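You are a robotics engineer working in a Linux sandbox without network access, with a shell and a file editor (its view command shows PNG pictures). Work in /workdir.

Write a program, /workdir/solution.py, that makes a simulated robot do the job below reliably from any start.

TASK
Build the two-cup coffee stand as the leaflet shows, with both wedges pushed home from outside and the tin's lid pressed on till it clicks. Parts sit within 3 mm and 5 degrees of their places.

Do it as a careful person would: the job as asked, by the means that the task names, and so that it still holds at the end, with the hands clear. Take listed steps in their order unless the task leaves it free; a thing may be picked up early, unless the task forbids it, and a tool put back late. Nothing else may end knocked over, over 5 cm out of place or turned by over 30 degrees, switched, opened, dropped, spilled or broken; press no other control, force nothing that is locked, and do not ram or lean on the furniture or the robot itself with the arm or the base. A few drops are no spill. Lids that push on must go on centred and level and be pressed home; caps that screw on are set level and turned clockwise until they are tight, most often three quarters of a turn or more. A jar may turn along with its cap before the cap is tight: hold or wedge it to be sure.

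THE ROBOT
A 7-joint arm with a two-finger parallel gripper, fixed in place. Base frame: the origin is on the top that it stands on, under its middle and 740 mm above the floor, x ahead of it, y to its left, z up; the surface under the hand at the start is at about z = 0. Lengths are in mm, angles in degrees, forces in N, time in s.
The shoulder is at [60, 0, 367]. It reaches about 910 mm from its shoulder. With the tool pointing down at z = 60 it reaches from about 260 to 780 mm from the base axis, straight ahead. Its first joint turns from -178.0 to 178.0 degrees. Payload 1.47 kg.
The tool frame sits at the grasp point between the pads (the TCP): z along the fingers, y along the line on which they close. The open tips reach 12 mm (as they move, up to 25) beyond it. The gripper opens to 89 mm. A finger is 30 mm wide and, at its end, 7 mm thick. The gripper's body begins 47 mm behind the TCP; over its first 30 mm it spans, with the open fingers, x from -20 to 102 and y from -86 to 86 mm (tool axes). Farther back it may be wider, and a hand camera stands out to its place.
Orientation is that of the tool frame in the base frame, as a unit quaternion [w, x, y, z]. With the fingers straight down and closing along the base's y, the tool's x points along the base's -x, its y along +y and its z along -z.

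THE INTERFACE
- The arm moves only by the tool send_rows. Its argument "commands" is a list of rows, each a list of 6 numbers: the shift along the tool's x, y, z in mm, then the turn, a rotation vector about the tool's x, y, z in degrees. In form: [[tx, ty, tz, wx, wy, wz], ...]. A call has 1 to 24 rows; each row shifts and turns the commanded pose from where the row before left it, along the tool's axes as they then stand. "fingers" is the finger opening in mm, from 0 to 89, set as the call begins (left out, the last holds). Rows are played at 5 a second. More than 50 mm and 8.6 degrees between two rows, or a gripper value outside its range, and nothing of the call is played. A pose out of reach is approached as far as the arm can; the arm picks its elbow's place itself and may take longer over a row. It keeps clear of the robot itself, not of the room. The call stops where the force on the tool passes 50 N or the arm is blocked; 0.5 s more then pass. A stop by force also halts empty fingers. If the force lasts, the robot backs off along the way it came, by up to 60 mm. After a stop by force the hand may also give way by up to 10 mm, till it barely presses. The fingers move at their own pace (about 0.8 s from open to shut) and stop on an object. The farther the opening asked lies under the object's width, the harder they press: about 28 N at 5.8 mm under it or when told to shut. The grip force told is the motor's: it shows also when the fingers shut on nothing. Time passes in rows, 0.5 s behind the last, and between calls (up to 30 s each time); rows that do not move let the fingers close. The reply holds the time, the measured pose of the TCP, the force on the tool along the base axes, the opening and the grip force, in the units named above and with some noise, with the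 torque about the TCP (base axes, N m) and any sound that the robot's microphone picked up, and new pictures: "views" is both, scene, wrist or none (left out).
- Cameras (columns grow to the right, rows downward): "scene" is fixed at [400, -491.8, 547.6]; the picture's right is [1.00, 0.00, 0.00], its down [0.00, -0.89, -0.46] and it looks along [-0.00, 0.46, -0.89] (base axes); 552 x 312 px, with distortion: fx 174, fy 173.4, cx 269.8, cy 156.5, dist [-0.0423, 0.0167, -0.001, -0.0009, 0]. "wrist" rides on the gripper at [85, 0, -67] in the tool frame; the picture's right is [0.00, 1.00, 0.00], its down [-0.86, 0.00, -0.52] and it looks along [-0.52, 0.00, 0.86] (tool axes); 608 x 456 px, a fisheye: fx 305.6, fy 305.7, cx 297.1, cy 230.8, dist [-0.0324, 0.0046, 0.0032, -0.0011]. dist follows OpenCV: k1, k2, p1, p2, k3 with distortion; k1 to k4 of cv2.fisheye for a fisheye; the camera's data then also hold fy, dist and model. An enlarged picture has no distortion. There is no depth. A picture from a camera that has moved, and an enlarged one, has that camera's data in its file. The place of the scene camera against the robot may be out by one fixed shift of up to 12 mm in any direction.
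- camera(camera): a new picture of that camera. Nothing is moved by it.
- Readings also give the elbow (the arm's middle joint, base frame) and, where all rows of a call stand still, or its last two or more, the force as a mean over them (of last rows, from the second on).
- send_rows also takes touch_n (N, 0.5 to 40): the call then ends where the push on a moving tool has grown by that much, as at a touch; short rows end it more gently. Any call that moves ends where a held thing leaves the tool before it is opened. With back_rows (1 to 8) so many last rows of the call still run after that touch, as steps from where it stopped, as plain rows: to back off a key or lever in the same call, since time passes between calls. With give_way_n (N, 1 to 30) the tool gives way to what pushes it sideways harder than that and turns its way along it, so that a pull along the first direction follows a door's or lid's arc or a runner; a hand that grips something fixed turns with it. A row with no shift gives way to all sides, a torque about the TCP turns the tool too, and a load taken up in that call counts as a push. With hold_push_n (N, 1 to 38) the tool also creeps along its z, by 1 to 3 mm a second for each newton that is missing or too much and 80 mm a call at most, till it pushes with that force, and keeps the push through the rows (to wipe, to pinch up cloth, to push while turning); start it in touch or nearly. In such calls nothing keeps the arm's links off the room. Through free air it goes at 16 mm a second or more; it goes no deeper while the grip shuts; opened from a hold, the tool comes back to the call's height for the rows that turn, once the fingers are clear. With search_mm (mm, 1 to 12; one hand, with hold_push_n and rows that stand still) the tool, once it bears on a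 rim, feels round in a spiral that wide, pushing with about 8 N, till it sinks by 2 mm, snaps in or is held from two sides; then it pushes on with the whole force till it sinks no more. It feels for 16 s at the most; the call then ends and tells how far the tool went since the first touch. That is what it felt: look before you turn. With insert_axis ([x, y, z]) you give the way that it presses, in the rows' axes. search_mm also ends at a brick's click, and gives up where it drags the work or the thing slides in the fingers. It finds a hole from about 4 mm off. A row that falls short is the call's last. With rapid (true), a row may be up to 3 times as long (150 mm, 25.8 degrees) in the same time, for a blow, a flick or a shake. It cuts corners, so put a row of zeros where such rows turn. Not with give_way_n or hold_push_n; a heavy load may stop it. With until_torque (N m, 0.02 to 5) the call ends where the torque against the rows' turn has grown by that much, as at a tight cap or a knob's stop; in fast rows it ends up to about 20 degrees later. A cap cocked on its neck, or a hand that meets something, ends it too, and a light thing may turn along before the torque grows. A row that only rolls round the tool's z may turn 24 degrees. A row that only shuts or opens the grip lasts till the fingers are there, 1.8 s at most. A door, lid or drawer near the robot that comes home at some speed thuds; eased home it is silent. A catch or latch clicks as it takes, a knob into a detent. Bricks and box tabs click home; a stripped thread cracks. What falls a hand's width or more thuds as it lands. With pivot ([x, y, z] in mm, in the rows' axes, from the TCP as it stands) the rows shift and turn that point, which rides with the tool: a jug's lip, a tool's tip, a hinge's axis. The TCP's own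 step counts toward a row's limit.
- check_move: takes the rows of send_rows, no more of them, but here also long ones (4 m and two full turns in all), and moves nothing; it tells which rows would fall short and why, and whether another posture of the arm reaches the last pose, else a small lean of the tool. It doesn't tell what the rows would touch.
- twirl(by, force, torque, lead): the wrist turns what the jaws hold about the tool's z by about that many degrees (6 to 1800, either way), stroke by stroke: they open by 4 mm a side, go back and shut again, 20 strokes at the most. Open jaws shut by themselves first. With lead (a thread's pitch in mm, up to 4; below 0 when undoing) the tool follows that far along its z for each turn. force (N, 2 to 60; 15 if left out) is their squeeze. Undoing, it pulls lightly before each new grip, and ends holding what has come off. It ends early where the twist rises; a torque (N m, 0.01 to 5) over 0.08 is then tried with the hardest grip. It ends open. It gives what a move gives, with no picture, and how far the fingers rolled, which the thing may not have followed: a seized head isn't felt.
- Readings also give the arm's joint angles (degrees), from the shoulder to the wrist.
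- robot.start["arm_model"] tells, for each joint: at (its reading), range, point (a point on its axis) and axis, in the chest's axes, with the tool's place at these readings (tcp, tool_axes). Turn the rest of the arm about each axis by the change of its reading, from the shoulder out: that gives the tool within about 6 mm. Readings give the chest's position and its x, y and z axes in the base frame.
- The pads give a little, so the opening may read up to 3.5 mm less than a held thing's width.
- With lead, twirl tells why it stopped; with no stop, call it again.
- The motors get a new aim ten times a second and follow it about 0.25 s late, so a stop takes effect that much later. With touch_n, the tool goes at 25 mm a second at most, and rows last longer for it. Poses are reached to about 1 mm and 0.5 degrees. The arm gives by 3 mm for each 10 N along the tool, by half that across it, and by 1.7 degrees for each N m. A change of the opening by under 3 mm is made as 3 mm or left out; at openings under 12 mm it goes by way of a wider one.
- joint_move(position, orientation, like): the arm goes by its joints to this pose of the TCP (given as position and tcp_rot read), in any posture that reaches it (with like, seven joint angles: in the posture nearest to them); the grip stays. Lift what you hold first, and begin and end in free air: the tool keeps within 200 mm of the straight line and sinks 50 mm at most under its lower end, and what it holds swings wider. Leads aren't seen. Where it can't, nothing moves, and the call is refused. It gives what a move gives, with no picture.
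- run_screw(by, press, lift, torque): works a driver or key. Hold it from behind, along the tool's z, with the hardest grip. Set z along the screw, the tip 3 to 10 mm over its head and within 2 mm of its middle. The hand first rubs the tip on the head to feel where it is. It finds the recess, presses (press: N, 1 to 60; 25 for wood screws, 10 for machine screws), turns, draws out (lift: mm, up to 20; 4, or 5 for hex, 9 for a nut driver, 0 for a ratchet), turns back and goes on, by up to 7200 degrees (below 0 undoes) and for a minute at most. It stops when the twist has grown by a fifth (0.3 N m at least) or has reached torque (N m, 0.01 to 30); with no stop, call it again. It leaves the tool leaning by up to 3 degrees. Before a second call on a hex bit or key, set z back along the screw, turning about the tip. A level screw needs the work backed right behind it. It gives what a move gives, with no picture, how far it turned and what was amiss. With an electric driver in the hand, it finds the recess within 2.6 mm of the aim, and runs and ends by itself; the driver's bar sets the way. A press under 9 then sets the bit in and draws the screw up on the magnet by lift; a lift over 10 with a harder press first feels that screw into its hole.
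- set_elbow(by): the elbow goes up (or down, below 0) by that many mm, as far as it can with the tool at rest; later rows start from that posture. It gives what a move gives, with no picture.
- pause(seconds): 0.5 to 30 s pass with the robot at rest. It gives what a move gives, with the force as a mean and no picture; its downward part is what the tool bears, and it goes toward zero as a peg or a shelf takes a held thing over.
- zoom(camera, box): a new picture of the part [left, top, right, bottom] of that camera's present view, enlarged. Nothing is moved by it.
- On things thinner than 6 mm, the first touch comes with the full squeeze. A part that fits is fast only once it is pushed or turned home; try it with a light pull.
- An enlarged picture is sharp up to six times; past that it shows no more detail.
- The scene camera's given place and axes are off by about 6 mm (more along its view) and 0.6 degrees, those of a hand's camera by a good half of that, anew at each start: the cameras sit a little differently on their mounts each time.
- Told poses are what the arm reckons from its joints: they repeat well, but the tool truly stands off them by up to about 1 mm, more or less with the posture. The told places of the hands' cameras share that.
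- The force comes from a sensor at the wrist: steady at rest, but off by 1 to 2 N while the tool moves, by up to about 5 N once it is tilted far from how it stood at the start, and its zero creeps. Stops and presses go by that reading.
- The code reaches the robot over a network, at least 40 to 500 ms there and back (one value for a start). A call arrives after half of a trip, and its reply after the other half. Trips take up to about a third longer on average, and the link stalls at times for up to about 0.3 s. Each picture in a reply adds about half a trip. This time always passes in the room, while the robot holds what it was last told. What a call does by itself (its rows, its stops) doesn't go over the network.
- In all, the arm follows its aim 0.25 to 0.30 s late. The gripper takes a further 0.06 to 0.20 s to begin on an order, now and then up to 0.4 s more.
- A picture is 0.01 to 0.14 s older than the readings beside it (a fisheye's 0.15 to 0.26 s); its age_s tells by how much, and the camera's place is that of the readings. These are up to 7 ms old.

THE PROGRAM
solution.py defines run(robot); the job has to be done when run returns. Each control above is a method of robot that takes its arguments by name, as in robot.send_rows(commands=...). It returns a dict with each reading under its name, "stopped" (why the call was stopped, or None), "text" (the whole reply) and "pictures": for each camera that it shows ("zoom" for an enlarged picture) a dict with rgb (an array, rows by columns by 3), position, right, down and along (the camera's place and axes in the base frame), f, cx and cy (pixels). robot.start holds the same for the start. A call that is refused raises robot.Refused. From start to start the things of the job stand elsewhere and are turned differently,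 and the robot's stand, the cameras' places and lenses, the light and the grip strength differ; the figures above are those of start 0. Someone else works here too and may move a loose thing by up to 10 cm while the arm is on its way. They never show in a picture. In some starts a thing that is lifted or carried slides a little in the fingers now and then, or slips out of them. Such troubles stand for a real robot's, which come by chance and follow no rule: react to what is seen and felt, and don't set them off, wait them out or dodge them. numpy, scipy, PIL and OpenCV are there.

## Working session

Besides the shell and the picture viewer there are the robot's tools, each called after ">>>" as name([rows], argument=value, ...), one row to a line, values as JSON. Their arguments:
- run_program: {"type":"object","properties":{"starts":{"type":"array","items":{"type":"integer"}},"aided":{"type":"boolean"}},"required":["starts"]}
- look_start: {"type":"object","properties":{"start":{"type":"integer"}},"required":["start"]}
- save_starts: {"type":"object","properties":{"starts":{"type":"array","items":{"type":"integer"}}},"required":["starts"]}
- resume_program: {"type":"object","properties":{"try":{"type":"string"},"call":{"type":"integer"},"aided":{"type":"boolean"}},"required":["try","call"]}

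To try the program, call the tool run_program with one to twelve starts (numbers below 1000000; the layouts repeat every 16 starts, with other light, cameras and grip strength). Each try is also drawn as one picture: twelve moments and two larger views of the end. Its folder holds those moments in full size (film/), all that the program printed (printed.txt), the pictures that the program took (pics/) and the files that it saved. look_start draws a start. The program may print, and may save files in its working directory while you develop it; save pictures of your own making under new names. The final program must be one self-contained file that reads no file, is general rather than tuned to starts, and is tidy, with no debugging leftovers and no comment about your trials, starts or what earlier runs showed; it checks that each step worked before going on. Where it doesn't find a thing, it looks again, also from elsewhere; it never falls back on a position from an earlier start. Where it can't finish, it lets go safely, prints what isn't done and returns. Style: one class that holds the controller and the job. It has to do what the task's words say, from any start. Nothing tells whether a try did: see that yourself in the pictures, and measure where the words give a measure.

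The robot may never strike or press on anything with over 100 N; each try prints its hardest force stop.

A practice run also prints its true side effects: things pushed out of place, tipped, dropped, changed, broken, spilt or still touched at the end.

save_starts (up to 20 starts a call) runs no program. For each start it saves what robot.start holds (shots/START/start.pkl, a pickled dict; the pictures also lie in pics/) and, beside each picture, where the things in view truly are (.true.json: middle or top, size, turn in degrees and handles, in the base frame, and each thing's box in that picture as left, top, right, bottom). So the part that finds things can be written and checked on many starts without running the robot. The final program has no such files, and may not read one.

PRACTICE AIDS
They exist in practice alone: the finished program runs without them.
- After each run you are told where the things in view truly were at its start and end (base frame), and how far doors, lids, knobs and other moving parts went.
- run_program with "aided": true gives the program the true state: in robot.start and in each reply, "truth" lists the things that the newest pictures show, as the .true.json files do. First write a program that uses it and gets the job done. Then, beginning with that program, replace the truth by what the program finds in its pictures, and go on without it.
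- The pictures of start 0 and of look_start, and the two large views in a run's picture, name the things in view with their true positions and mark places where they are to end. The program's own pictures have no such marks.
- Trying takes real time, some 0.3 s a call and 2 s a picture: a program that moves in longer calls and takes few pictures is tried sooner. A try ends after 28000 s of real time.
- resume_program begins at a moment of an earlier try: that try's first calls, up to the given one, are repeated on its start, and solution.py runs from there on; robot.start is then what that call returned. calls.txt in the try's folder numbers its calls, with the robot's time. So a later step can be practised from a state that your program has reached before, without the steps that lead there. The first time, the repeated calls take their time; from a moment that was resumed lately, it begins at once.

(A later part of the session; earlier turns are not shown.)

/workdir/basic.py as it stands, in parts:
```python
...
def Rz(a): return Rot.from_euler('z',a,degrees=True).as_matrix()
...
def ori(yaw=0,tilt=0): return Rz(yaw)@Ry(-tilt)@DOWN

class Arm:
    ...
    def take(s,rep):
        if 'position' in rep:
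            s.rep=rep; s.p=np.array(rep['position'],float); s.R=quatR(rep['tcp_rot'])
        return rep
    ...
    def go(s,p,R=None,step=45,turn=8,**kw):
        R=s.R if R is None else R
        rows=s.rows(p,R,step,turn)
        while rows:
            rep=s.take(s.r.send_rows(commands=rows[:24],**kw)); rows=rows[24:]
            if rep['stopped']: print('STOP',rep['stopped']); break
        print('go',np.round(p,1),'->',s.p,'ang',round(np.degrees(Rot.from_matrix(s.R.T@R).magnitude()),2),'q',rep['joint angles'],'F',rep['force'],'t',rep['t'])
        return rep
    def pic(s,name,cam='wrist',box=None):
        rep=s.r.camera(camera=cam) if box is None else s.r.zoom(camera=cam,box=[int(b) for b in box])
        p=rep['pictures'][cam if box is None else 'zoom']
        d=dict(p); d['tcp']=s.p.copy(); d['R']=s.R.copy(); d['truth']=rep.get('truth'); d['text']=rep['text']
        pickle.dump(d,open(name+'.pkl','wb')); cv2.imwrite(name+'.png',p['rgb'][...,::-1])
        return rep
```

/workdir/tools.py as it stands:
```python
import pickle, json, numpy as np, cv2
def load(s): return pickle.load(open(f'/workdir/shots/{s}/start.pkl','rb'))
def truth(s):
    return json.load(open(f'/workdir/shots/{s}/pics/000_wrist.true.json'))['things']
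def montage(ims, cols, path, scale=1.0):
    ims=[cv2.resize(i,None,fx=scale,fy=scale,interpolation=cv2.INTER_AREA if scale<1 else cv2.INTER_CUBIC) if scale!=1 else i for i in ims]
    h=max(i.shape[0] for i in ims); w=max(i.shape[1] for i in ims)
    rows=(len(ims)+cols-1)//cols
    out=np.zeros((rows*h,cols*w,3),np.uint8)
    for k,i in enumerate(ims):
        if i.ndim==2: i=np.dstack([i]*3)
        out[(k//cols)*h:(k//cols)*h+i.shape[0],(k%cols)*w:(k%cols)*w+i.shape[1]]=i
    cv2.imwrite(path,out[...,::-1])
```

View /workdir/runs/003_start0/film.png

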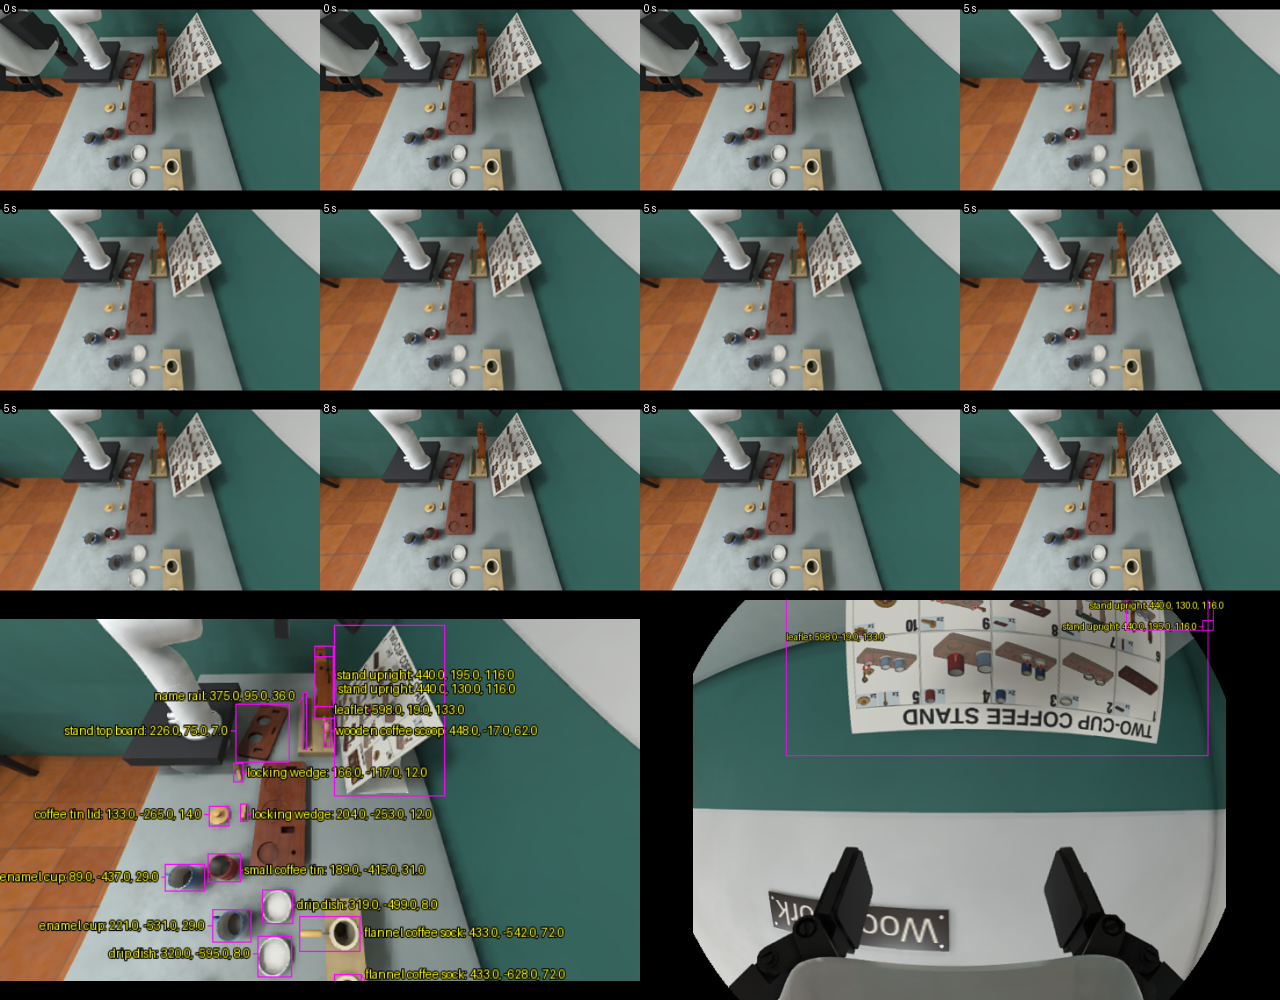

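```bash
cd /workdir; cat >> basic.py <<'EOF'
def fish(p,P):
    P=np.atleast_2d(np.array(P,float))-p['position']
    x,y,z=P@p['right'],P@p['down'],P@p['along']
    r=np.hypot(x,y); th=np.arctan2(r,z); k=p['dist']
    td=th*(1+k[0]*th**2+k[1]*th**4+k[2]*th**6+k[3]*th**8)
    return np.c_[p['f']*td*x/r+p['cx'],p['fy']*td*y/r+p['cy']]
EOF
cat basic.py > solution.py; cat >> solution.py <<'EOF'
def run(robot):
    a=Arm(robot)
    a.go([400,-100,380],ori(0,0))
    rep=a.go([500,15,400],ori(0,22))
    rep=a.pic('leaf0'); p=rep['pictures']['wrist']
    for t in rep['truth']: 
        if t['name'] in('leaflet','small coffee tin','coffee tin lid') or 'base' in t['name']: print(t)
    for i,(u,v) in enumerate([(u,v) for v in (0,80,160,240) for u in (100,180,260,340,420)]):
        rep=a.pic(f'leafz{i}',box=[u,v,u+100,v+100])
    print(rep['text'])
EOF
```

```text
(no output)
```

>>> run_program(starts=[0], aided=true)

```text
start 0: the program ran to its end; ended at 9 s after 23 calls; force stops 0; side effects: none; picture: runs/004_start0/film.png
truly, at the start (base frame, mm): drip dish middle [319.0, -499.0, 8.0], turned -92.0 degrees; enamel cup middle [89.0, -437.0, 29.0], turned -98.0 degrees; stand upright middle [440.0, 195.0, 116.0], turned -90.0 degrees; locking wedge middle [166.0, -117.0, 12.0], turned -71.0 degrees; brass collar middle [174.0, -677.0, 11.0], turned -53.0 degrees; flannel coffee sock middle [433.0, -542.0, 72.0], turned -90.0 degrees; drip dish middle [320.0, -595.0, 8.0], turned -90.0 degrees; enamel cup middle [221.0, -531.0, 29.0], turned -107.0 degrees; stand upright middle [440.0, 130.0, 116.0], turned -90.0 degrees; locking wedge middle [204.0, -253.0, 12.0], turned 97.0 degrees; brass collar middle [359.0, -718.0, 11.0], turned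 -63.0 degrees; flannel coffee sock middle [433.0, -628.0, 72.0], turned -90.0 degrees; name rail middle [375.0, 95.0, 36.0], turned -90.0 degrees; stand top board middle [226.0, 75.0, 7.0], turned -103.0 degrees; painted crest middle [445.0, 55.0, 42.0], turned -90.0 degrees; wooden coffee scoop middle [448.0, -17.0, 62.0], turned -90.0 degrees
truly, at the end (base frame, mm): drip dish middle [319.0, -499.0, 8.0], turned -92.0 degrees; enamel cup middle [89.0, -437.0, 29.0], turned -98.0 degrees; stand upright middle [440.0, 195.0, 116.0], turned -90.0 degrees; locking wedge middle [166.0, -117.0, 12.0], turned -71.0 degrees; flannel coffee sock middle [433.0, -542.0, 72.0], turned -90.0 degrees; drip dish middle [320.0, -595.0, 8.0], turned -90.0 degrees; enamel cup middle [221.0, -531.0, 29.0], turned -107.0 degrees; stand upright middle [440.0, 130.0, 116.0], turned -90.0 degrees; locking wedge middle [204.0, -253.0, 12.0], turned 97.0 degrees; flannel coffee sock middle [433.0, -628.0, 72.0], turned -90.0 degrees; name rail middle [375.0, 95.0, 36.0], turned -90.0 degrees; stand top board middle [226.0, 75.0, 7.0], turned -103.0 degrees; painted crest middle [445.0, 55.0, 42.0], turned -90.0 degrees; wooden coffee scoop middle [448.0, -17.0, 62.0], turned -90.0 degrees; small coffee tin middle [189.0, -415.0, 31.0], turned -79.0 degrees; coffee tin lid middle [133.0, -265.0, 14.0], turned -94.0 degrees
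go [ 400 -100  380] -> [400.  -99.2 380.3] ang 0.16 q [-61.1, -31.1, 36.4, 130.8, 18.3, 75.8, 146.5] F [-0.2, 0.1, 0.0] t 2.4
go [500  15 400] -> [500.1  14.7 400.6] ang 0.34 q [-53.0, -35.6, 45.8, 133.3, 34.6, 54.6, 156.0] F [0.1, 0.0, 0.3] t 3.9
{'name': 'small coffee tin', 'centre': [189.0, -415.0, 31.0], 'size': [54.0, 54.0, 62.0], 'yaw': -79.0, 'tilt': 0, 'foot_top_z': [0.0, 62.0]}
{'name': 'coffee tin lid', 'centre': [133.0, -265.0, 14.0], 'size': [54.0, 54.0, 28.0], 'yaw': -94.0, 'tilt': 0, 'foot_top_z': [0.0, 28.0]}
3.62 times; it has an f, cx and cy of its own
```

```bash
cd /workdir; cat >> tools.py <<'EOF'
def pk(path): return pickle.load(open(path,'rb'))
def proj(p,P):
    P=np.asarray(P,float)-p['position']
    x,y,z=P@p['right'],P@p['down'],P@p['along']
    if p.get('model')=='fisheye':
        r=np.hypot(x,y)+1e-9; th=np.arctan2(r,z); k=p['dist']
        td=th*(1+k[0]*th**2+k[1]*th**4+k[2]*th**6+k[3]*th**8)
        return np.stack([p['f']*td*x/r+p['cx'],p['fy']*td*y/r+p['cy']],-1)
    x=x/z;y=y/z
    if p.get('model')=='radial':
        k=p['dist']; r2=x*x+y*y; g=1+k[0]*r2+k[1]*r2**2+k[4]*r2**3
        x,y=x*g+2*k[2]*x*y+k[3]*(r2+2*x*x),y*g+k[2]*(r2+2*y*y)+2*k[3]*x*y
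    return np.stack([p['f']*x+p['cx'],p.get('fy',p['f'])*y+p['cy']],-1)
def ray(p,uv):
    uv=np.asarray(uv,float)
    x=(uv[...,0]-p['cx'])/p['f']; y=(uv[...,1]-p['cy'])/p.get('fy',p['f'])
    if p.get('model')=='fisheye':
        td=np.hypot(x,y)+1e-9; th=td.copy(); k=p['dist']
        for _ in range(10): th=td/(1+k[0]*th**2+k[1]*th**4+k[2]*th**6+k[3]*th**8)
        x,y,z=x/td*np.sin(th),y/td*np.sin(th),np.cos(th)
    else: z=np.ones_like(x)
    d=x[...,None]*p['right']+y[...,None]*p['down']+z[...,None]*p['along']
    return d/np.linalg.norm(d,axis=-1,keepdims=True)
def hit(p,uv,z):
    d=ray(p,uv); return p['position']+d*((z-p['position'][2])/d[...,2])[...,None]
def plane(p,o,u,v,w,h,res):
    a,b=np.meshgrid(np.arange(int(w/res))*res,np.arange(int(h/res))*res)
    P=np.array(o,float)+a[...,None]*np.array(u,float)+b[...,None]*np.array(v,float)
    m=proj(p,P).astype(np.float32)
    ok=(m[...,0]>=1)&(m[...,1]>=1)&(m[...,0]<p['rgb'].shape[1]-2)&(m[...,1]<p['rgb'].shape[0]-2)
    return cv2.remap(p['rgb'],m[...,0],m[...,1],cv2.INTER_CUBIC),ok
def stitch(ps,o,u,v,w,h,res):
    out=None
    for p in ps:
        im,ok=plane(p,o,u,v,w,h,res)
        if out is None: out=im*0
        out[ok]=im[ok]
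    return out
def save(path,im): cv2.imwrite(path,im[...,::-1] if im.ndim==3 else im)
EOF
python3 -c "
from tools import *
d='runs/004_start0/'
ps=[pk(d+'leaf0.pkl')]+[pk(d+f'leafz{i}.pkl') for i in range(20)]
s,c=np.sin(np.radians(55)),np.cos(np.radians(55))
u=np.array([0.035,-1,0]);v=np.array([-c,-0.02,-s])
o=np.array([598,19,133])-u*230-v*190
im=stitch(ps,o,u,v,460,380,0.23)
save('tmp/leaf.png',im)
"
```

```text
(no output)
```

View /workdir/tmp/leaf.png

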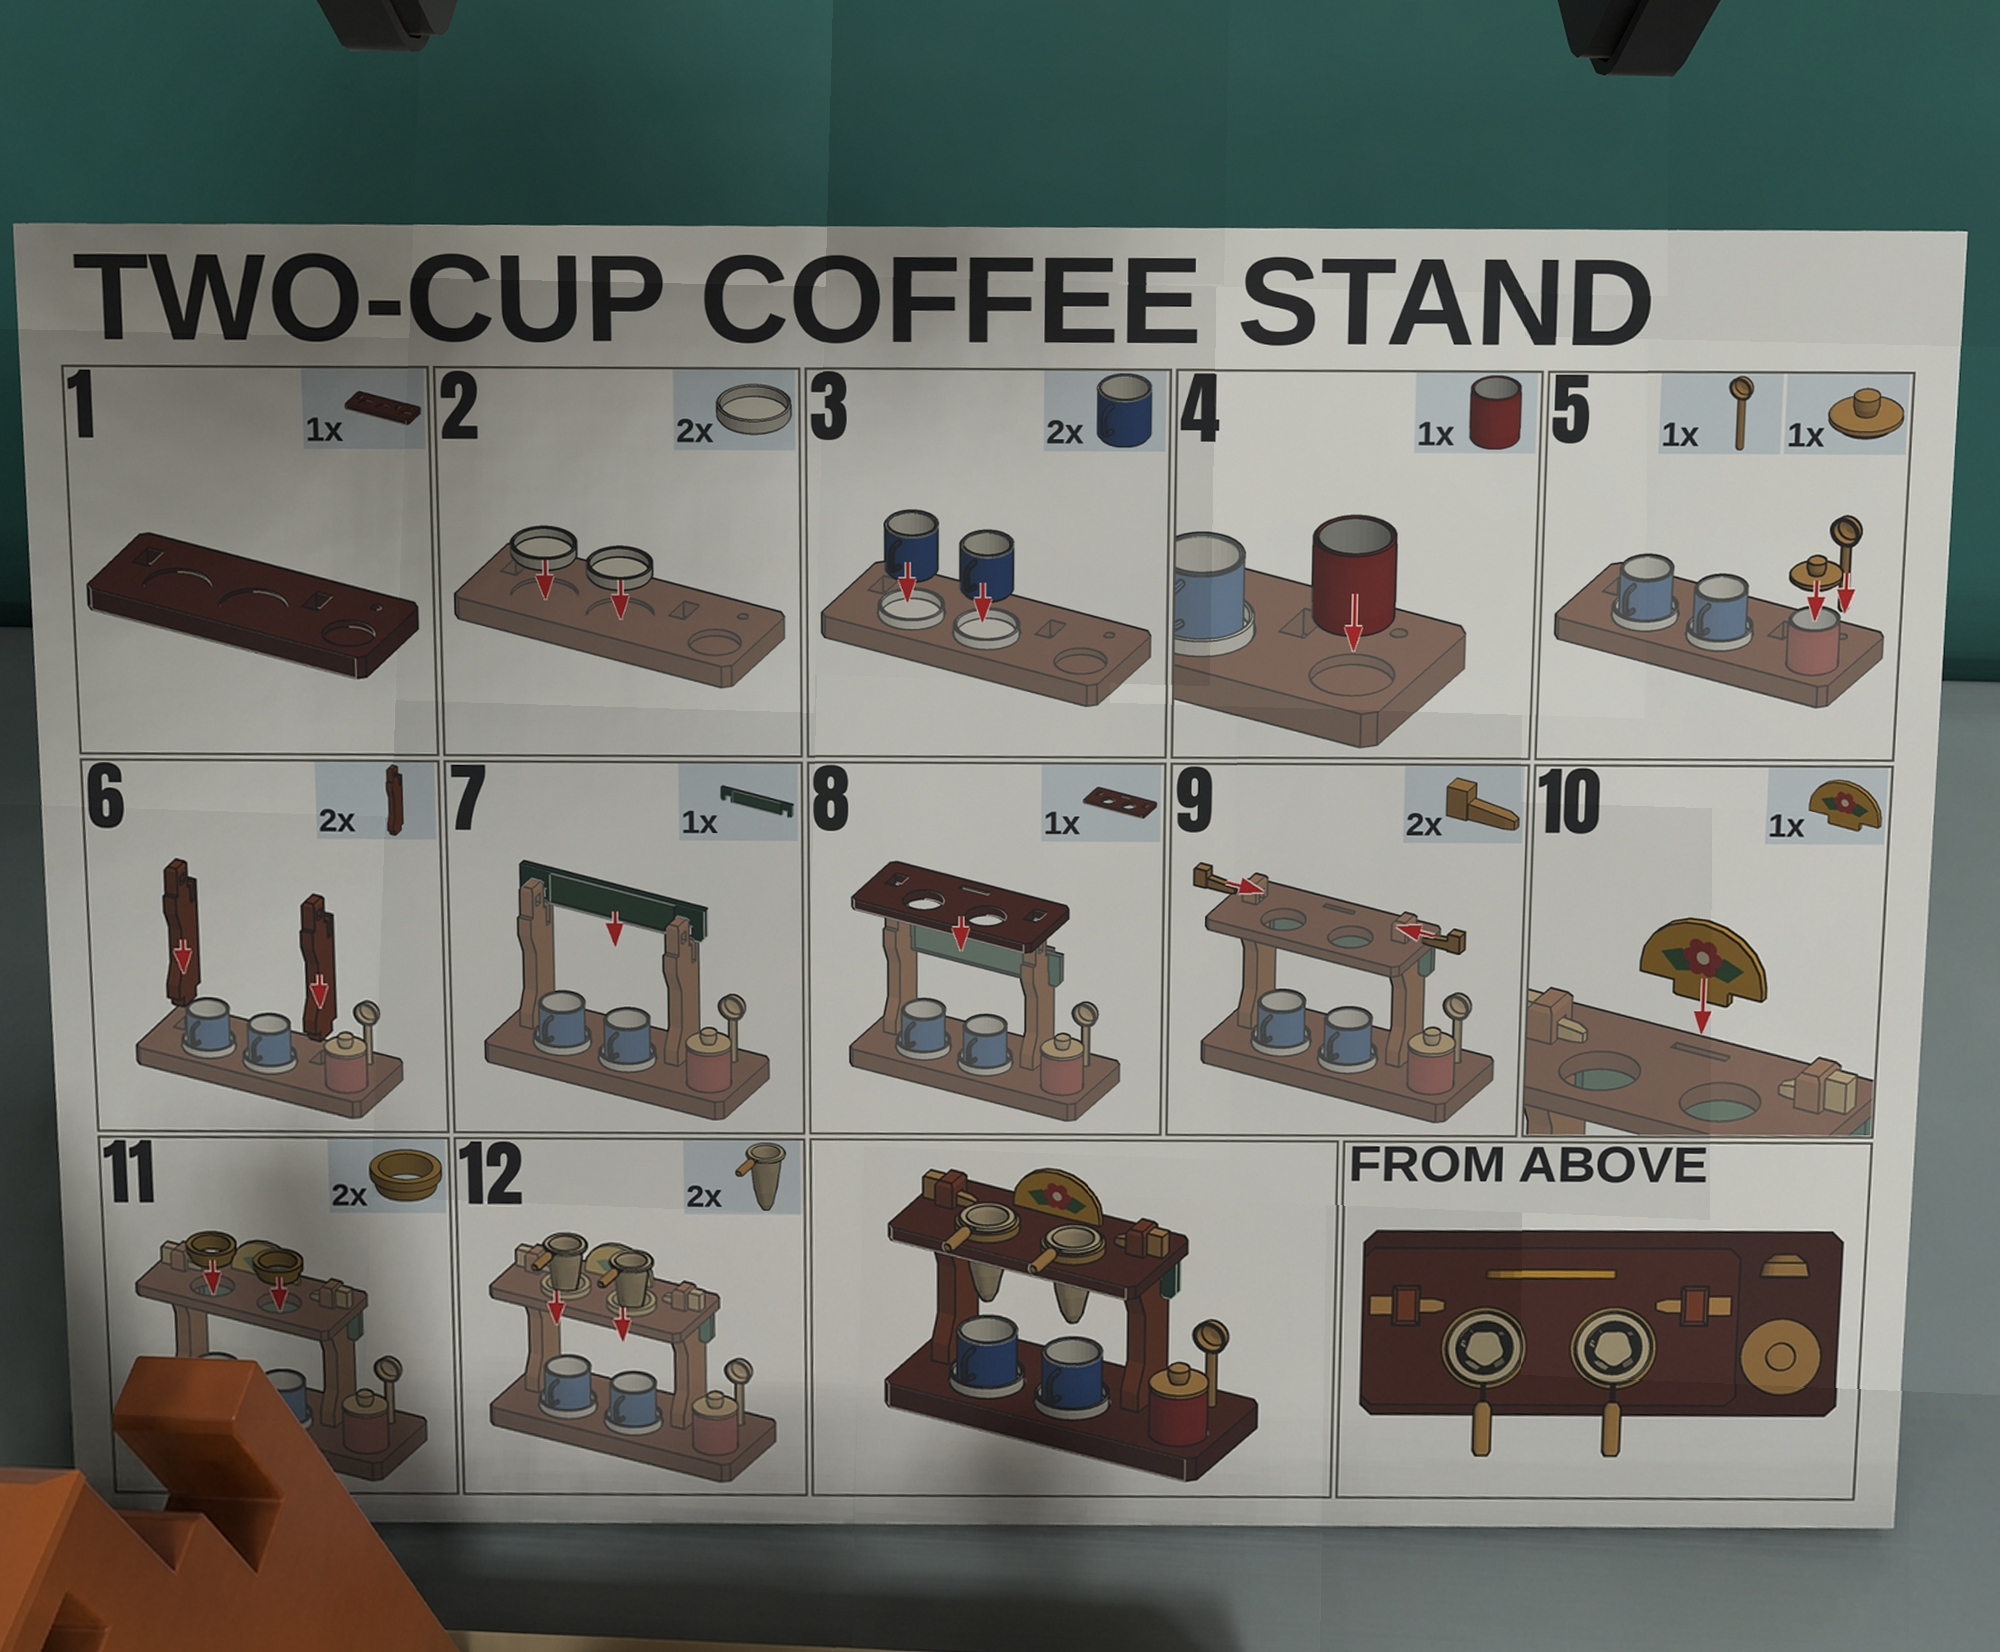

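```bash
cd /workdir; python3 -c "
from tools import *
im=cv2.imread('tmp/leaf.png')[...,::-1]
g=lambda a: np.clip((a/255.)**0.7*280,0,255).astype(np.uint8)
montage([g(im[830:1130,100:440]),g(im[830:1130,460:800]),g(im[830:1130,820:1160]),g(im[830:1130,1180:1520]),g(im[830:1130,1530:1870]),g(im[760:1060,1300:1640])],3,'tmp/a.png',2)
montage([g(im[1140:1500,810:1340]),g(im[1140:1500,1340:1870])],2,'tmp/b.png',1.9)
"
```

```text
(no output)
```

View /workdir/tmp/a.png

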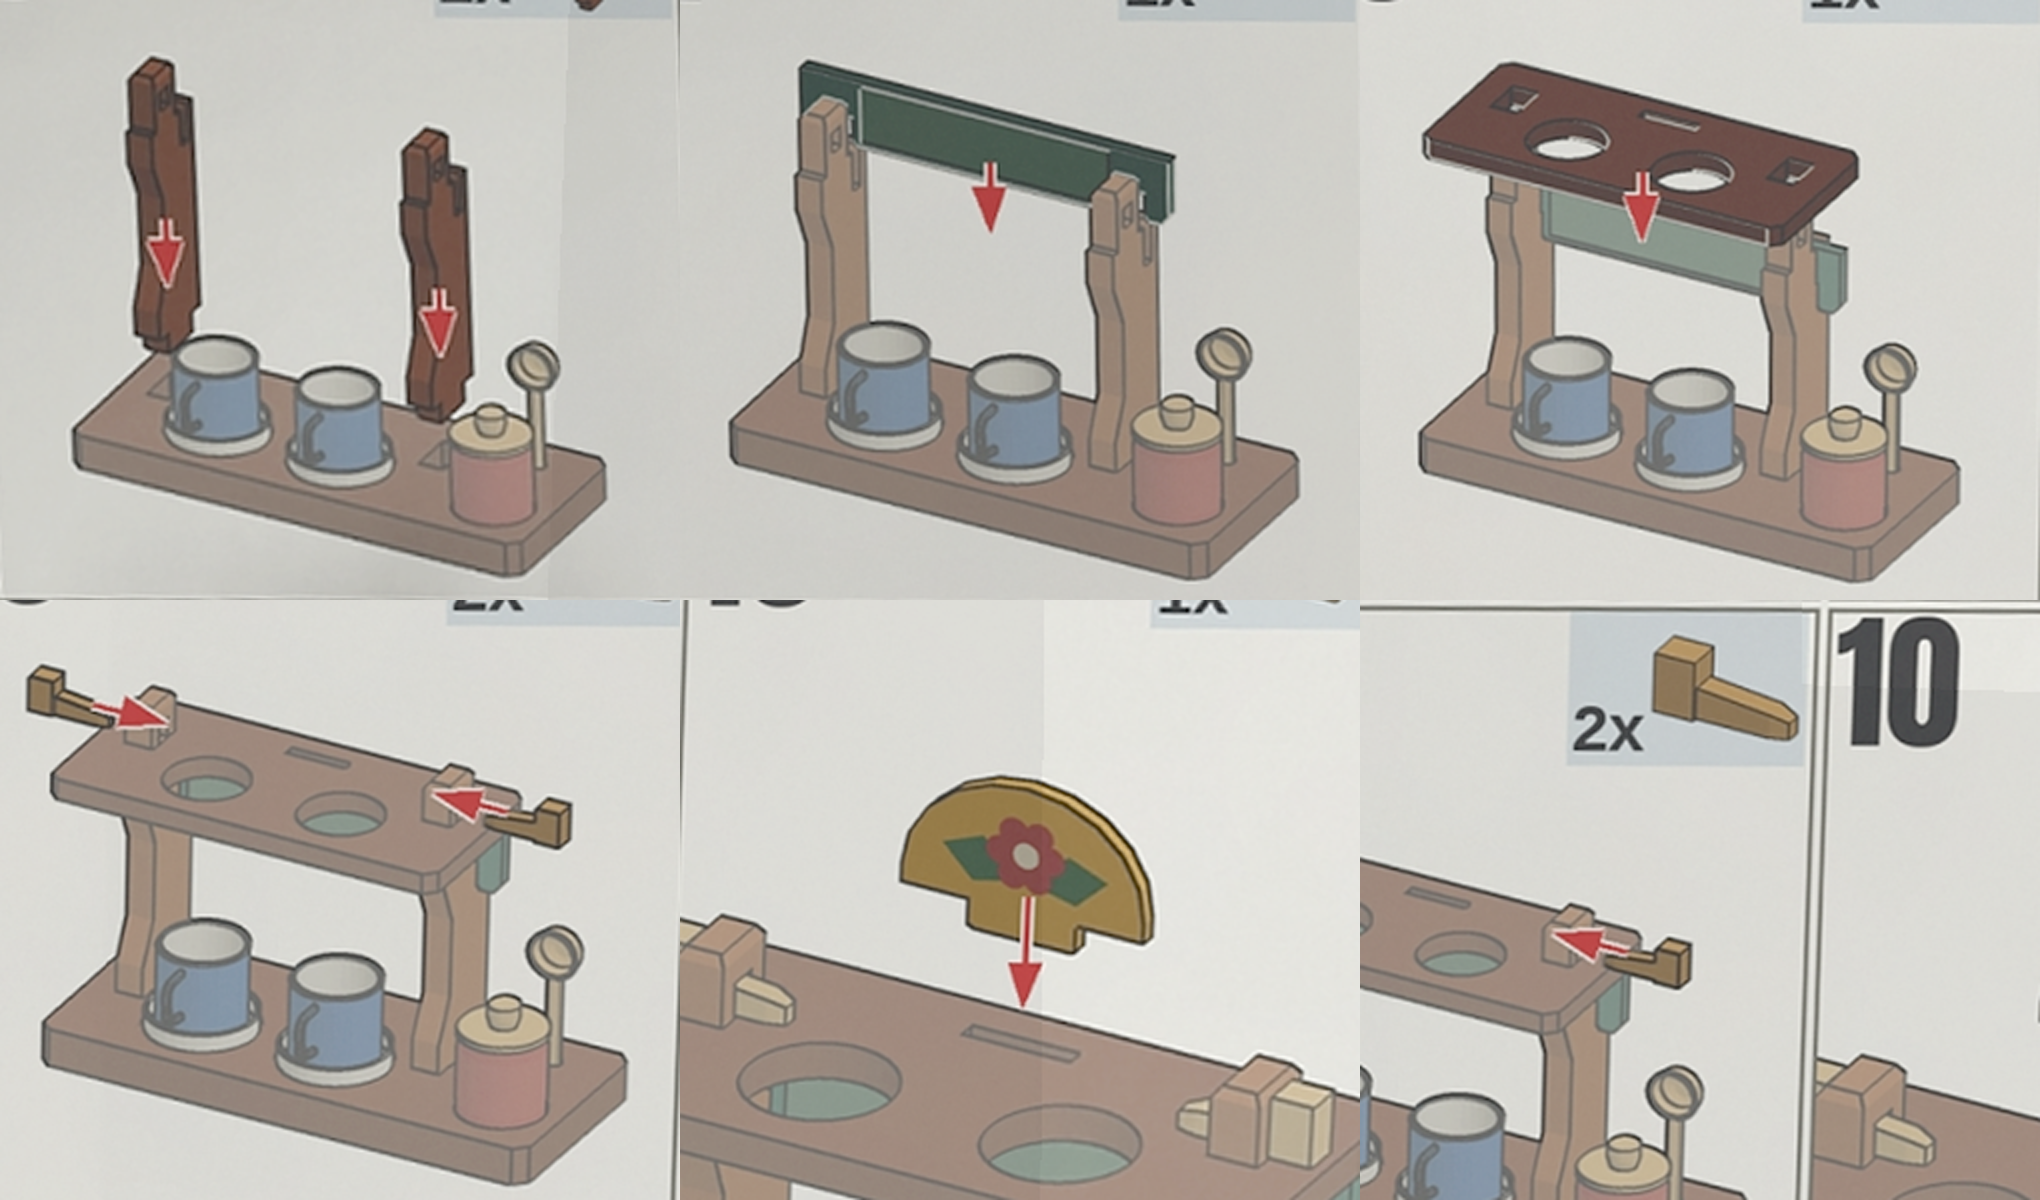

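View /workdir/tmp/b.png

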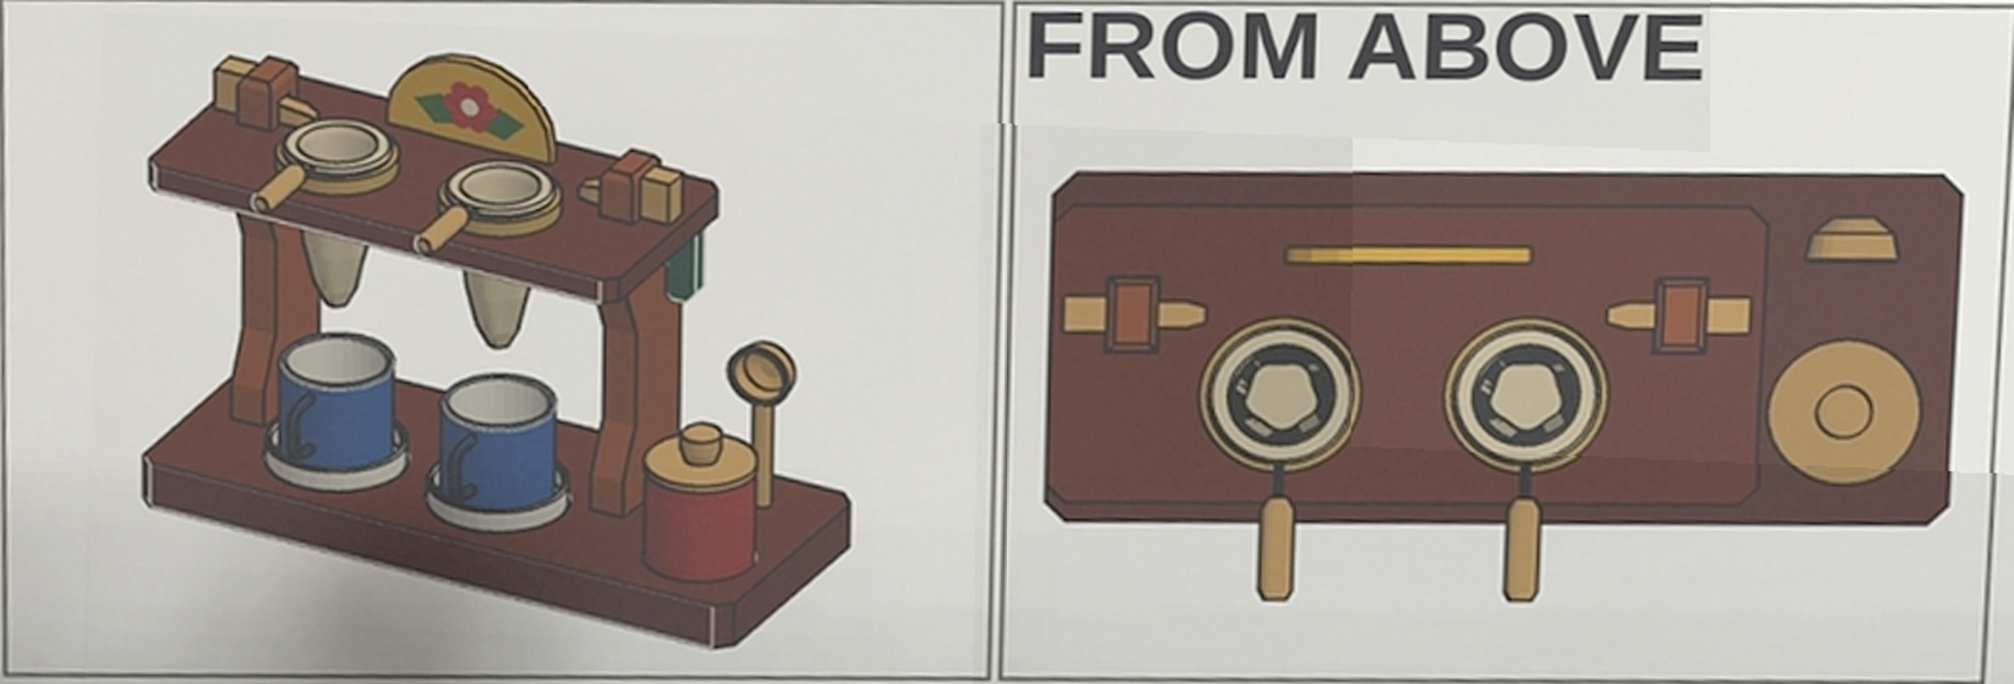

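```bash
cd /workdir; cat >> basic.py <<'EOF'
CAM=np.array([85.,0,-67])
def view(a,name,T,dist,yaw=0,elev=90,off=12,half=(60,),extra=()):
    """camera looks at T from dist away, along azimuth yaw, elev below level; T lies off degrees over the picture's middle"""
    T=np.array(T,float)
    d=Rz(yaw)@np.array([np.cos(np.radians(elev)),0,-np.sin(np.radians(elev))])
    C=T-d*dist
    R=ori(yaw,90-elev-31.1+off)
    p=C-R@CAM
    hi=max(a.p[2],p[2],300)
    a.go([a.p[0],a.p[1],hi]); a.go([p[0],p[1],hi],R); a.go(p,R)
    a.take(a.r.pause(seconds=0.5))
    rep=a.pic(name); w=rep['pictures']['wrist']
    for i,(TT,h) in enumerate([(T,h) for h in half]+list(extra)):
        u,v=fish(w,TT)[0]; hp=h/np.linalg.norm(TT-w['position'])*305
        try: a.pic(f'{name}_z{i}',box=[max(0,u-hp),max(0,v-hp),min(607,u+hp),min(455,v+hp)])
        except Exception as e: print(e)
EOF
cat basic.py > solution.py; cat >> solution.py <<'EOF'
def run(robot):
    a=Arm(robot)
    view(a,'base',[330,-240,25],330,off=25,half=(),extra=[(np.array([x,y,25]),50) for x in (295,365) for y in (-380,-300,-220,-140,-70)])
    view(a,'baseS',[330,-240,25],350,elev=50,off=5,yaw=0,half=(),extra=[(np.array([330,y,25]),70) for y in (-360,-240,-120)])
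    view(a,'wedge',[204,-253,12],180,yaw=-30,off=25,half=(35,))
    view(a,'wedgeS',[204,-253,12],220,yaw=-173,elev=45,off=-5,half=(35,))
    view(a,'lid',[133,-265,14],240,yaw=-90,elev=45,off=-5,half=(40,))
    view(a,'tin',[189,-415,31],260,yaw=-90,elev=50,off=-5,half=(50,))
    view(a,'cup',[89,-437,31],260,yaw=-100,elev=50,off=-5,half=(55,))
    view(a,'dish',[319,-499,8],260,yaw=-60,elev=50,off=-5,half=(50,))
    view(a,'collar',[174,-677,10],240,yaw=-70,elev=45,off=-5,half=(45,))
    view(a,'sock',[440,-585,100],280,yaw=0,elev=40,off=-5,half=(110,),extra=[(np.array([433,-542,110]),60)])
    view(a,'sockT',[440,-585,120],220,yaw=0,elev=90,off=25,half=(110,),extra=[(np.array([433,-542,120]),60)])
    view(a,'sockS',[440,-542,100],260,yaw=-80,elev=40,off=-5,half=(80,))
    view(a,'upS',[440,130,130],330,yaw=88,elev=30,off=-5,half=(130,),extra=[(np.array([440,130,195]),45),(np.array([440,130,120]),45),(np.array([440,130,40]),45),(np.array([448,-17,90]),45)])
    view(a,'rack',[420,60,50],330,yaw=10,elev=55,off=-5,half=(150,),extra=[(np.array([375,0,36]),45),(np.array([375,190,36]),45),(np.array([375,95,36]),80),(np.array([445,55,42]),55),(np.array([448,-17,80]),55)])
    view(a,'rackT',[420,90,50],390,yaw=10,elev=90,off=25,half=(150,),extra=[(np.array([375,0,60]),45),(np.array([375,190,60]),45),(np.array([445,55,60]),55),(np.array([448,-17,100]),35),(np.array([440,130,225]),35)])
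    view(a,'top',[226,75,14],350,yaw=10,elev=85,off=28,half=(140,),extra=[(np.array([226+0.225*s,75+0.974*s,14]),65) for s in (-85,0,85)])
EOF
```

```text
(no output)
```

>>> run_program(starts=[0], aided=true)

```text
start 0: the program ran to its end; ended at 104 s after 126 calls; force stops 0; side effects: none; picture: runs/005_start0/film.png
truly, at the start (base frame, mm): drip dish middle [319.0, -499.0, 8.0], turned -92.0 degrees; enamel cup middle [89.0, -437.0, 29.0], turned -98.0 degrees; stand upright middle [440.0, 195.0, 116.0], turned -90.0 degrees; locking wedge middle [166.0, -117.0, 12.0], turned -71.0 degrees; brass collar middle [174.0, -677.0, 11.0], turned -53.0 degrees; flannel coffee sock middle [433.0, -542.0, 72.0], turned -90.0 degrees; drip dish middle [320.0, -595.0, 8.0], turned -90.0 degrees; enamel cup middle [221.0, -531.0, 29.0], turned -107.0 degrees; stand upright middle [440.0, 130.0, 116.0], turned -90.0 degrees; locking wedge middle [204.0, -253.0, 12.0], turned 97.0 degrees; brass collar middle [359.0, -718.0, 11.0], turned -63.0 degrees; flannel coffee sock middle [433.0, -628.0, 72.0], turned -90.0 degrees; name rail middle [375.0, 95.0, 36.0], turned -90.0 degrees; stand top board middle [226.0, 75.0, 7.0], turned -103.0 degrees; painted crest middle [445.0, 55.0, 42.0], turned -90.0 degrees; wooden coffee scoop middle [448.0, -17.0, 62.0], turned -90.0 degrees
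truly, at the end (base frame, mm): drip dish middle [319.0, -499.0, 8.0], turned -92.0 degrees; enamel cup middle [89.0, -437.0, 29.0], turned -98.0 degrees; stand upright middle [440.0, 195.0, 116.0], turned -90.0 degrees; locking wedge middle [166.0, -117.0, 12.0], turned -71.0 degrees; flannel coffee sock middle [433.0, -542.0, 72.0], turned -90.0 degrees; drip dish middle [320.0, -595.0, 8.0], turned -90.0 degrees; enamel cup middle [221.0, -531.0, 29.0], turned -107.0 degrees; stand upright middle [440.0, 130.0, 116.0], turned -90.0 degrees; locking wedge middle [204.0, -253.0, 12.0], turned 97.0 degrees; flannel coffee sock middle [433.0, -628.0, 72.0], turned -90.0 degrees; name rail middle [375.0, 95.0, 36.0], turned -90.0 degrees; stand top board middle [226.0, 75.0, 7.0], turned -103.0 degrees; painted crest middle [445.0, 55.0, 42.0], turned -90.0 degrees; wooden coffee scoop middle [448.0, -17.0, 62.0], turned -90.0 degrees; small coffee tin middle [189.0, -415.0, 31.0], turned -79.0 degrees; coffee tin lid middle [133.0, -265.0, 14.0], turned -94.0 degrees
00.5] ang 62.24 q [-175.5, -41.8, 90.6, 112.2, 47.6, 68.7, 140.2] F [-0.2, 0.1, -0.1] t 60.9
go [ 245.9 -481.4  300.3] -> [ 245.9 -481.4  300.3] ang 0.0 q [-175.5, -41.8, 90.6, 112.2, 47.6, 68.7, 140.2] F [-0.2, 0.1, -0.1] t 63.7
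go [ 517.4 -585.   300.3] -> [ 247.9 -481.7  300.3] ang 62.14 q [-175.5, -41.7, 90.8, 112.0, 47.6, 68.7, 140.0] F [0.0, -0.1, -0.1] t 64.6
go [ 517.4 -585.   264.3] -> [ 249.7 -481.4  300.2] ang 61.73 q [-175.5, -39.6, 92.1, 112.1, 45.5, 67.2, 141.0] F [-0.2, 0.1, 0.0] t 65.5
go [ 249.6 -481.6  300.4] -> [ 249.6 -481.6  300.4] ang 0.0 q [-175.5, -39.6, 92.1, 112.1, 45.5, 67.2, 141.0] F [-0.2, 0.0, -0.1] t 68.3
go [ 422.5 -443.   300.4] -> [ 422.9 -443.   300.5] ang 0.46 q [-161.6, -56.1, 90.1, 105.3, 58.2, 67.3, 175.7] F [0.1, 0.4, 0.5] t 69.8
go [ 422.5 -443.   222.5] -> [ 421.7 -442.9  222.2] ang 0.52 q [-163.8, -59.7, 98.3, 109.4, 65.1, 60.0, 172.0] F [-0.1, 0.0, -0.2] t 71.0
go [ 422.  -442.7  300. ] -> [ 422.2 -442.6  300.2] ang 0.0 q [-162.0, -55.5, 90.4, 105.2, 58.0, 67.6, 175.0] F [-0.2, 0.0, -0.2] t 73.7
go [433.7 -50.8 300. ] -> [433.9 -50.9 298.4] ang 0.44 q [-92.6, -27.2, 64.5, 131.7, 45.0, 80.2, 42.3] F [-0.3, 0.0, 0.0] t 78.7
go [433.7 -50.8 268.2] -> [434.  -50.7 268.7] ang 0.5 q [-94.7, -23.7, 69.0, 134.5, 45.5, 74.4, 41.9] F [-0.2, -0.3, 0.1] t 79.5
go [433.6 -50.7 300. ] -> [433.8 -50.7 299.4] ang 0.2 q [-92.7, -27.2, 64.3, 131.7, 45.4, 80.5, 42.5] F [-0.3, 0.1, -0.1] t 83.3
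go [316.   41.7 300. ] -> [316.6  41.3 301.4] ang 0.28 q [-68.4, -83.3, 52.0, 150.1, 51.9, 102.2, 125.2] F [-0.1, -0.2, -0.1] t 86.3
go [316.   41.7 251.7] -> [315.3  41.4 251.3] ang 0.45 q [-65.9, -85.5, 60.0, 155.8, 59.7, 98.6, 125.0] F [-0.2, -0.4, 0.4] t 87.6
go [315.4  41.6 364.3] -> [315.1  41.7 364.8] ang 0.28 q [-71.6, -78.5, 43.8, 141.4, 44.3, 107.5, 124.9] F [-0.2, -0.1, -0.1] t 91.8
go [496.2 103.4 364.3] -> [497.  104.9 363.3] ang 0.43 q [-96.7, -64.6, 69.6, 104.6, 55.4, 106.1, 139.7] F [-0.2, -0.5, -0.2] t 93.6
go [496.2 103.4 364.3] -> [495.2 102.8 364.4] ang 0.4 q [-96.6, -64.4, 69.2, 105.1, 55.5, 106.2, 139.8] F [-0.5, 0.0, -0.2] t 94.5
go [495.3 103.  364.3] -> [495.3 103.  364.3] ang 0.0 q [-96.6, -64.4, 69.3, 105.1, 55.5, 106.2, 139.8] F [-0.3, 0.0, -0.3] t 98.5
go [281.8  84.8 364.3] -> [281.6  84.7 362.9] ang 0.63 q [-63.9, -89.4, 39.2, 145.7, 46.3, 113.7, 129.9] F [-0.4, 0.3, -0.1] t 100.2
go [281.8  84.8 298.5] -> [282.   84.5 317.3] ang 0.32 q [-60.8, -93.8, 45.4, 152.1, 51.6, 111.4, 130.6] F [-0.2, 0.0, -0.1] t 101.3
```

```bash
cd /workdir; grep '^go' runs/005_start0/printed.txt | awk 'NR%3==0'; python3 -c "
from tools import *
import glob
d='runs/005_start0/'
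L=lambda n: pk(d+n+'.pkl')['rgb']
montage([L(n) for n in 'base baseS wedge wedgeS lid tin cup dish collar sock sockT sockS upS rack rackT top'.split()],4,'tmp/a.png',0.8)
montage([L(n+'_z0') for n in 'wedge wedgeS lid tin cup dish collar sock sockS'.split()],3,'tmp/b.png',1)
"
```

```text
go [ 407.4 -240.   279.3] -> [ 406.6 -240.6  279.8] ang 0.27 q [-62.4, -2.4, 29.0, 126.6, -2.7, 60.7, 148.1] F [-0.1, -0.4, 0.4] t 3.9
go [ 203.6 -240.   248.5] -> [ 203.7 -240.6  248.4] ang 0.38 q [-81.9, -38.8, 15.3, 164.3, 28.6, 52.3, 93.0] F [0.0, 0.2, 0.2] t 12.2
go [ 271.  -291.7  116.3] -> [ 271.2 -290.4  115.9] ang 0.29 q [-100.5, 12.9, 45.1, 146.0, -22.1, 32.6, 173.6] F [0.0, -0.3, 0.5] t 18.9
go [ 264.8 -245.5  114.5] -> [ 266.7 -264.3  300.5] ang 59.13 q [-166.2, -115.6, 45.4, 132.9, 72.5, 136.3, 175.4] F [0.1, -0.2, 0.1] t 27.9
go [ 133.  -189.6  130.7] -> [ 155.3 -202.3  242.4] ang 4.47 q [-117.9, -90.7, 55.0, 169.5, 57.0, 89.1, 165.1] F [-0.1, -0.1, -0.1] t 33.5
go [ 189.  -337.2  169.1] -> [ 189. -336.  169.] ang 0.37 q [-152.8, -64.7, 84.9, 147.3, 73.6, 68.5, 151.1] F [-0.4, -0.2, 0.1] t 39.0
go [ 102.5 -360.4  169.1] -> [ 102.8 -360.6  168.7] ang 0.16 q [-166.8, -58.4, 85.8, 147.3, 70.6, 62.5, 148.4] F [0.1, 0.3, 0.0] t 44.6
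go [ 280.1 -431.7  146.1] -> [ 278.8 -432.2  146. ] ang 0.2 q [-172.6, -57.5, 102.5, 123.2, 70.2, 60.6, 132.1] F [0.0, 0.0, 0.2] t 51.0
go [ 148.2 -606.2  126.7] -> [ 243.9 -479.9  298.7] ang 7.98 q [-175.5, -38.7, 92.2, 112.8, 44.5, 66.7, 143.0] F [-0.3, 0.2, 0.1] t 56.4
go [ 324.1 -585.   235.4] -> [ 245.8 -481.6  300.5] ang 62.24 q [-175.5, -41.8, 90.6, 112.2, 47.6, 68.7, 140.2] F [-0.2, 0.1, -0.1] t 60.9
go [ 517.4 -585.   264.3] -> [ 249.7 -481.4  300.2] ang 61.73 q [-175.5, -39.6, 92.1, 112.1, 45.5, 67.2, 141.0] F [-0.2, 0.1, 0.0] t 65.5
go [ 422.5 -443.   222.5] -> [ 421.7 -442.9  222.2] ang 0.52 q [-163.8, -59.7, 98.3, 109.4, 65.1, 60.0, 172.0] F [-0.1, 0.0, -0.2] t 71.0
go [433.7 -50.8 268.2] -> [434.  -50.7 268.7] ang 0.5 q [-94.7, -23.7, 69.0, 134.5, 45.5, 74.4, 41.9] F [-0.2, -0.3, 0.1] t 79.5
go [316.   41.7 251.7] -> [315.3  41.4 251.3] ang 0.45 q [-65.9, -85.5, 60.0, 155.8, 59.7, 98.6, 125.0] F [-0.2, -0.4, 0.4] t 87.6
go [496.2 103.4 364.3] -> [495.2 102.8 364.4] ang 0.4 q [-96.6, -64.4, 69.2, 105.1, 55.5, 106.2, 139.8] F [-0.5, 0.0, -0.2] t 94.5
go [281.8  84.8 298.5] -> [282.   84.5 317.3] ang 0.32 q [-60.8, -93.8, 45.4, 152.1, 51.6, 111.4, 130.6] F [-0.2, 0.0, -0.1] t 101.3
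```

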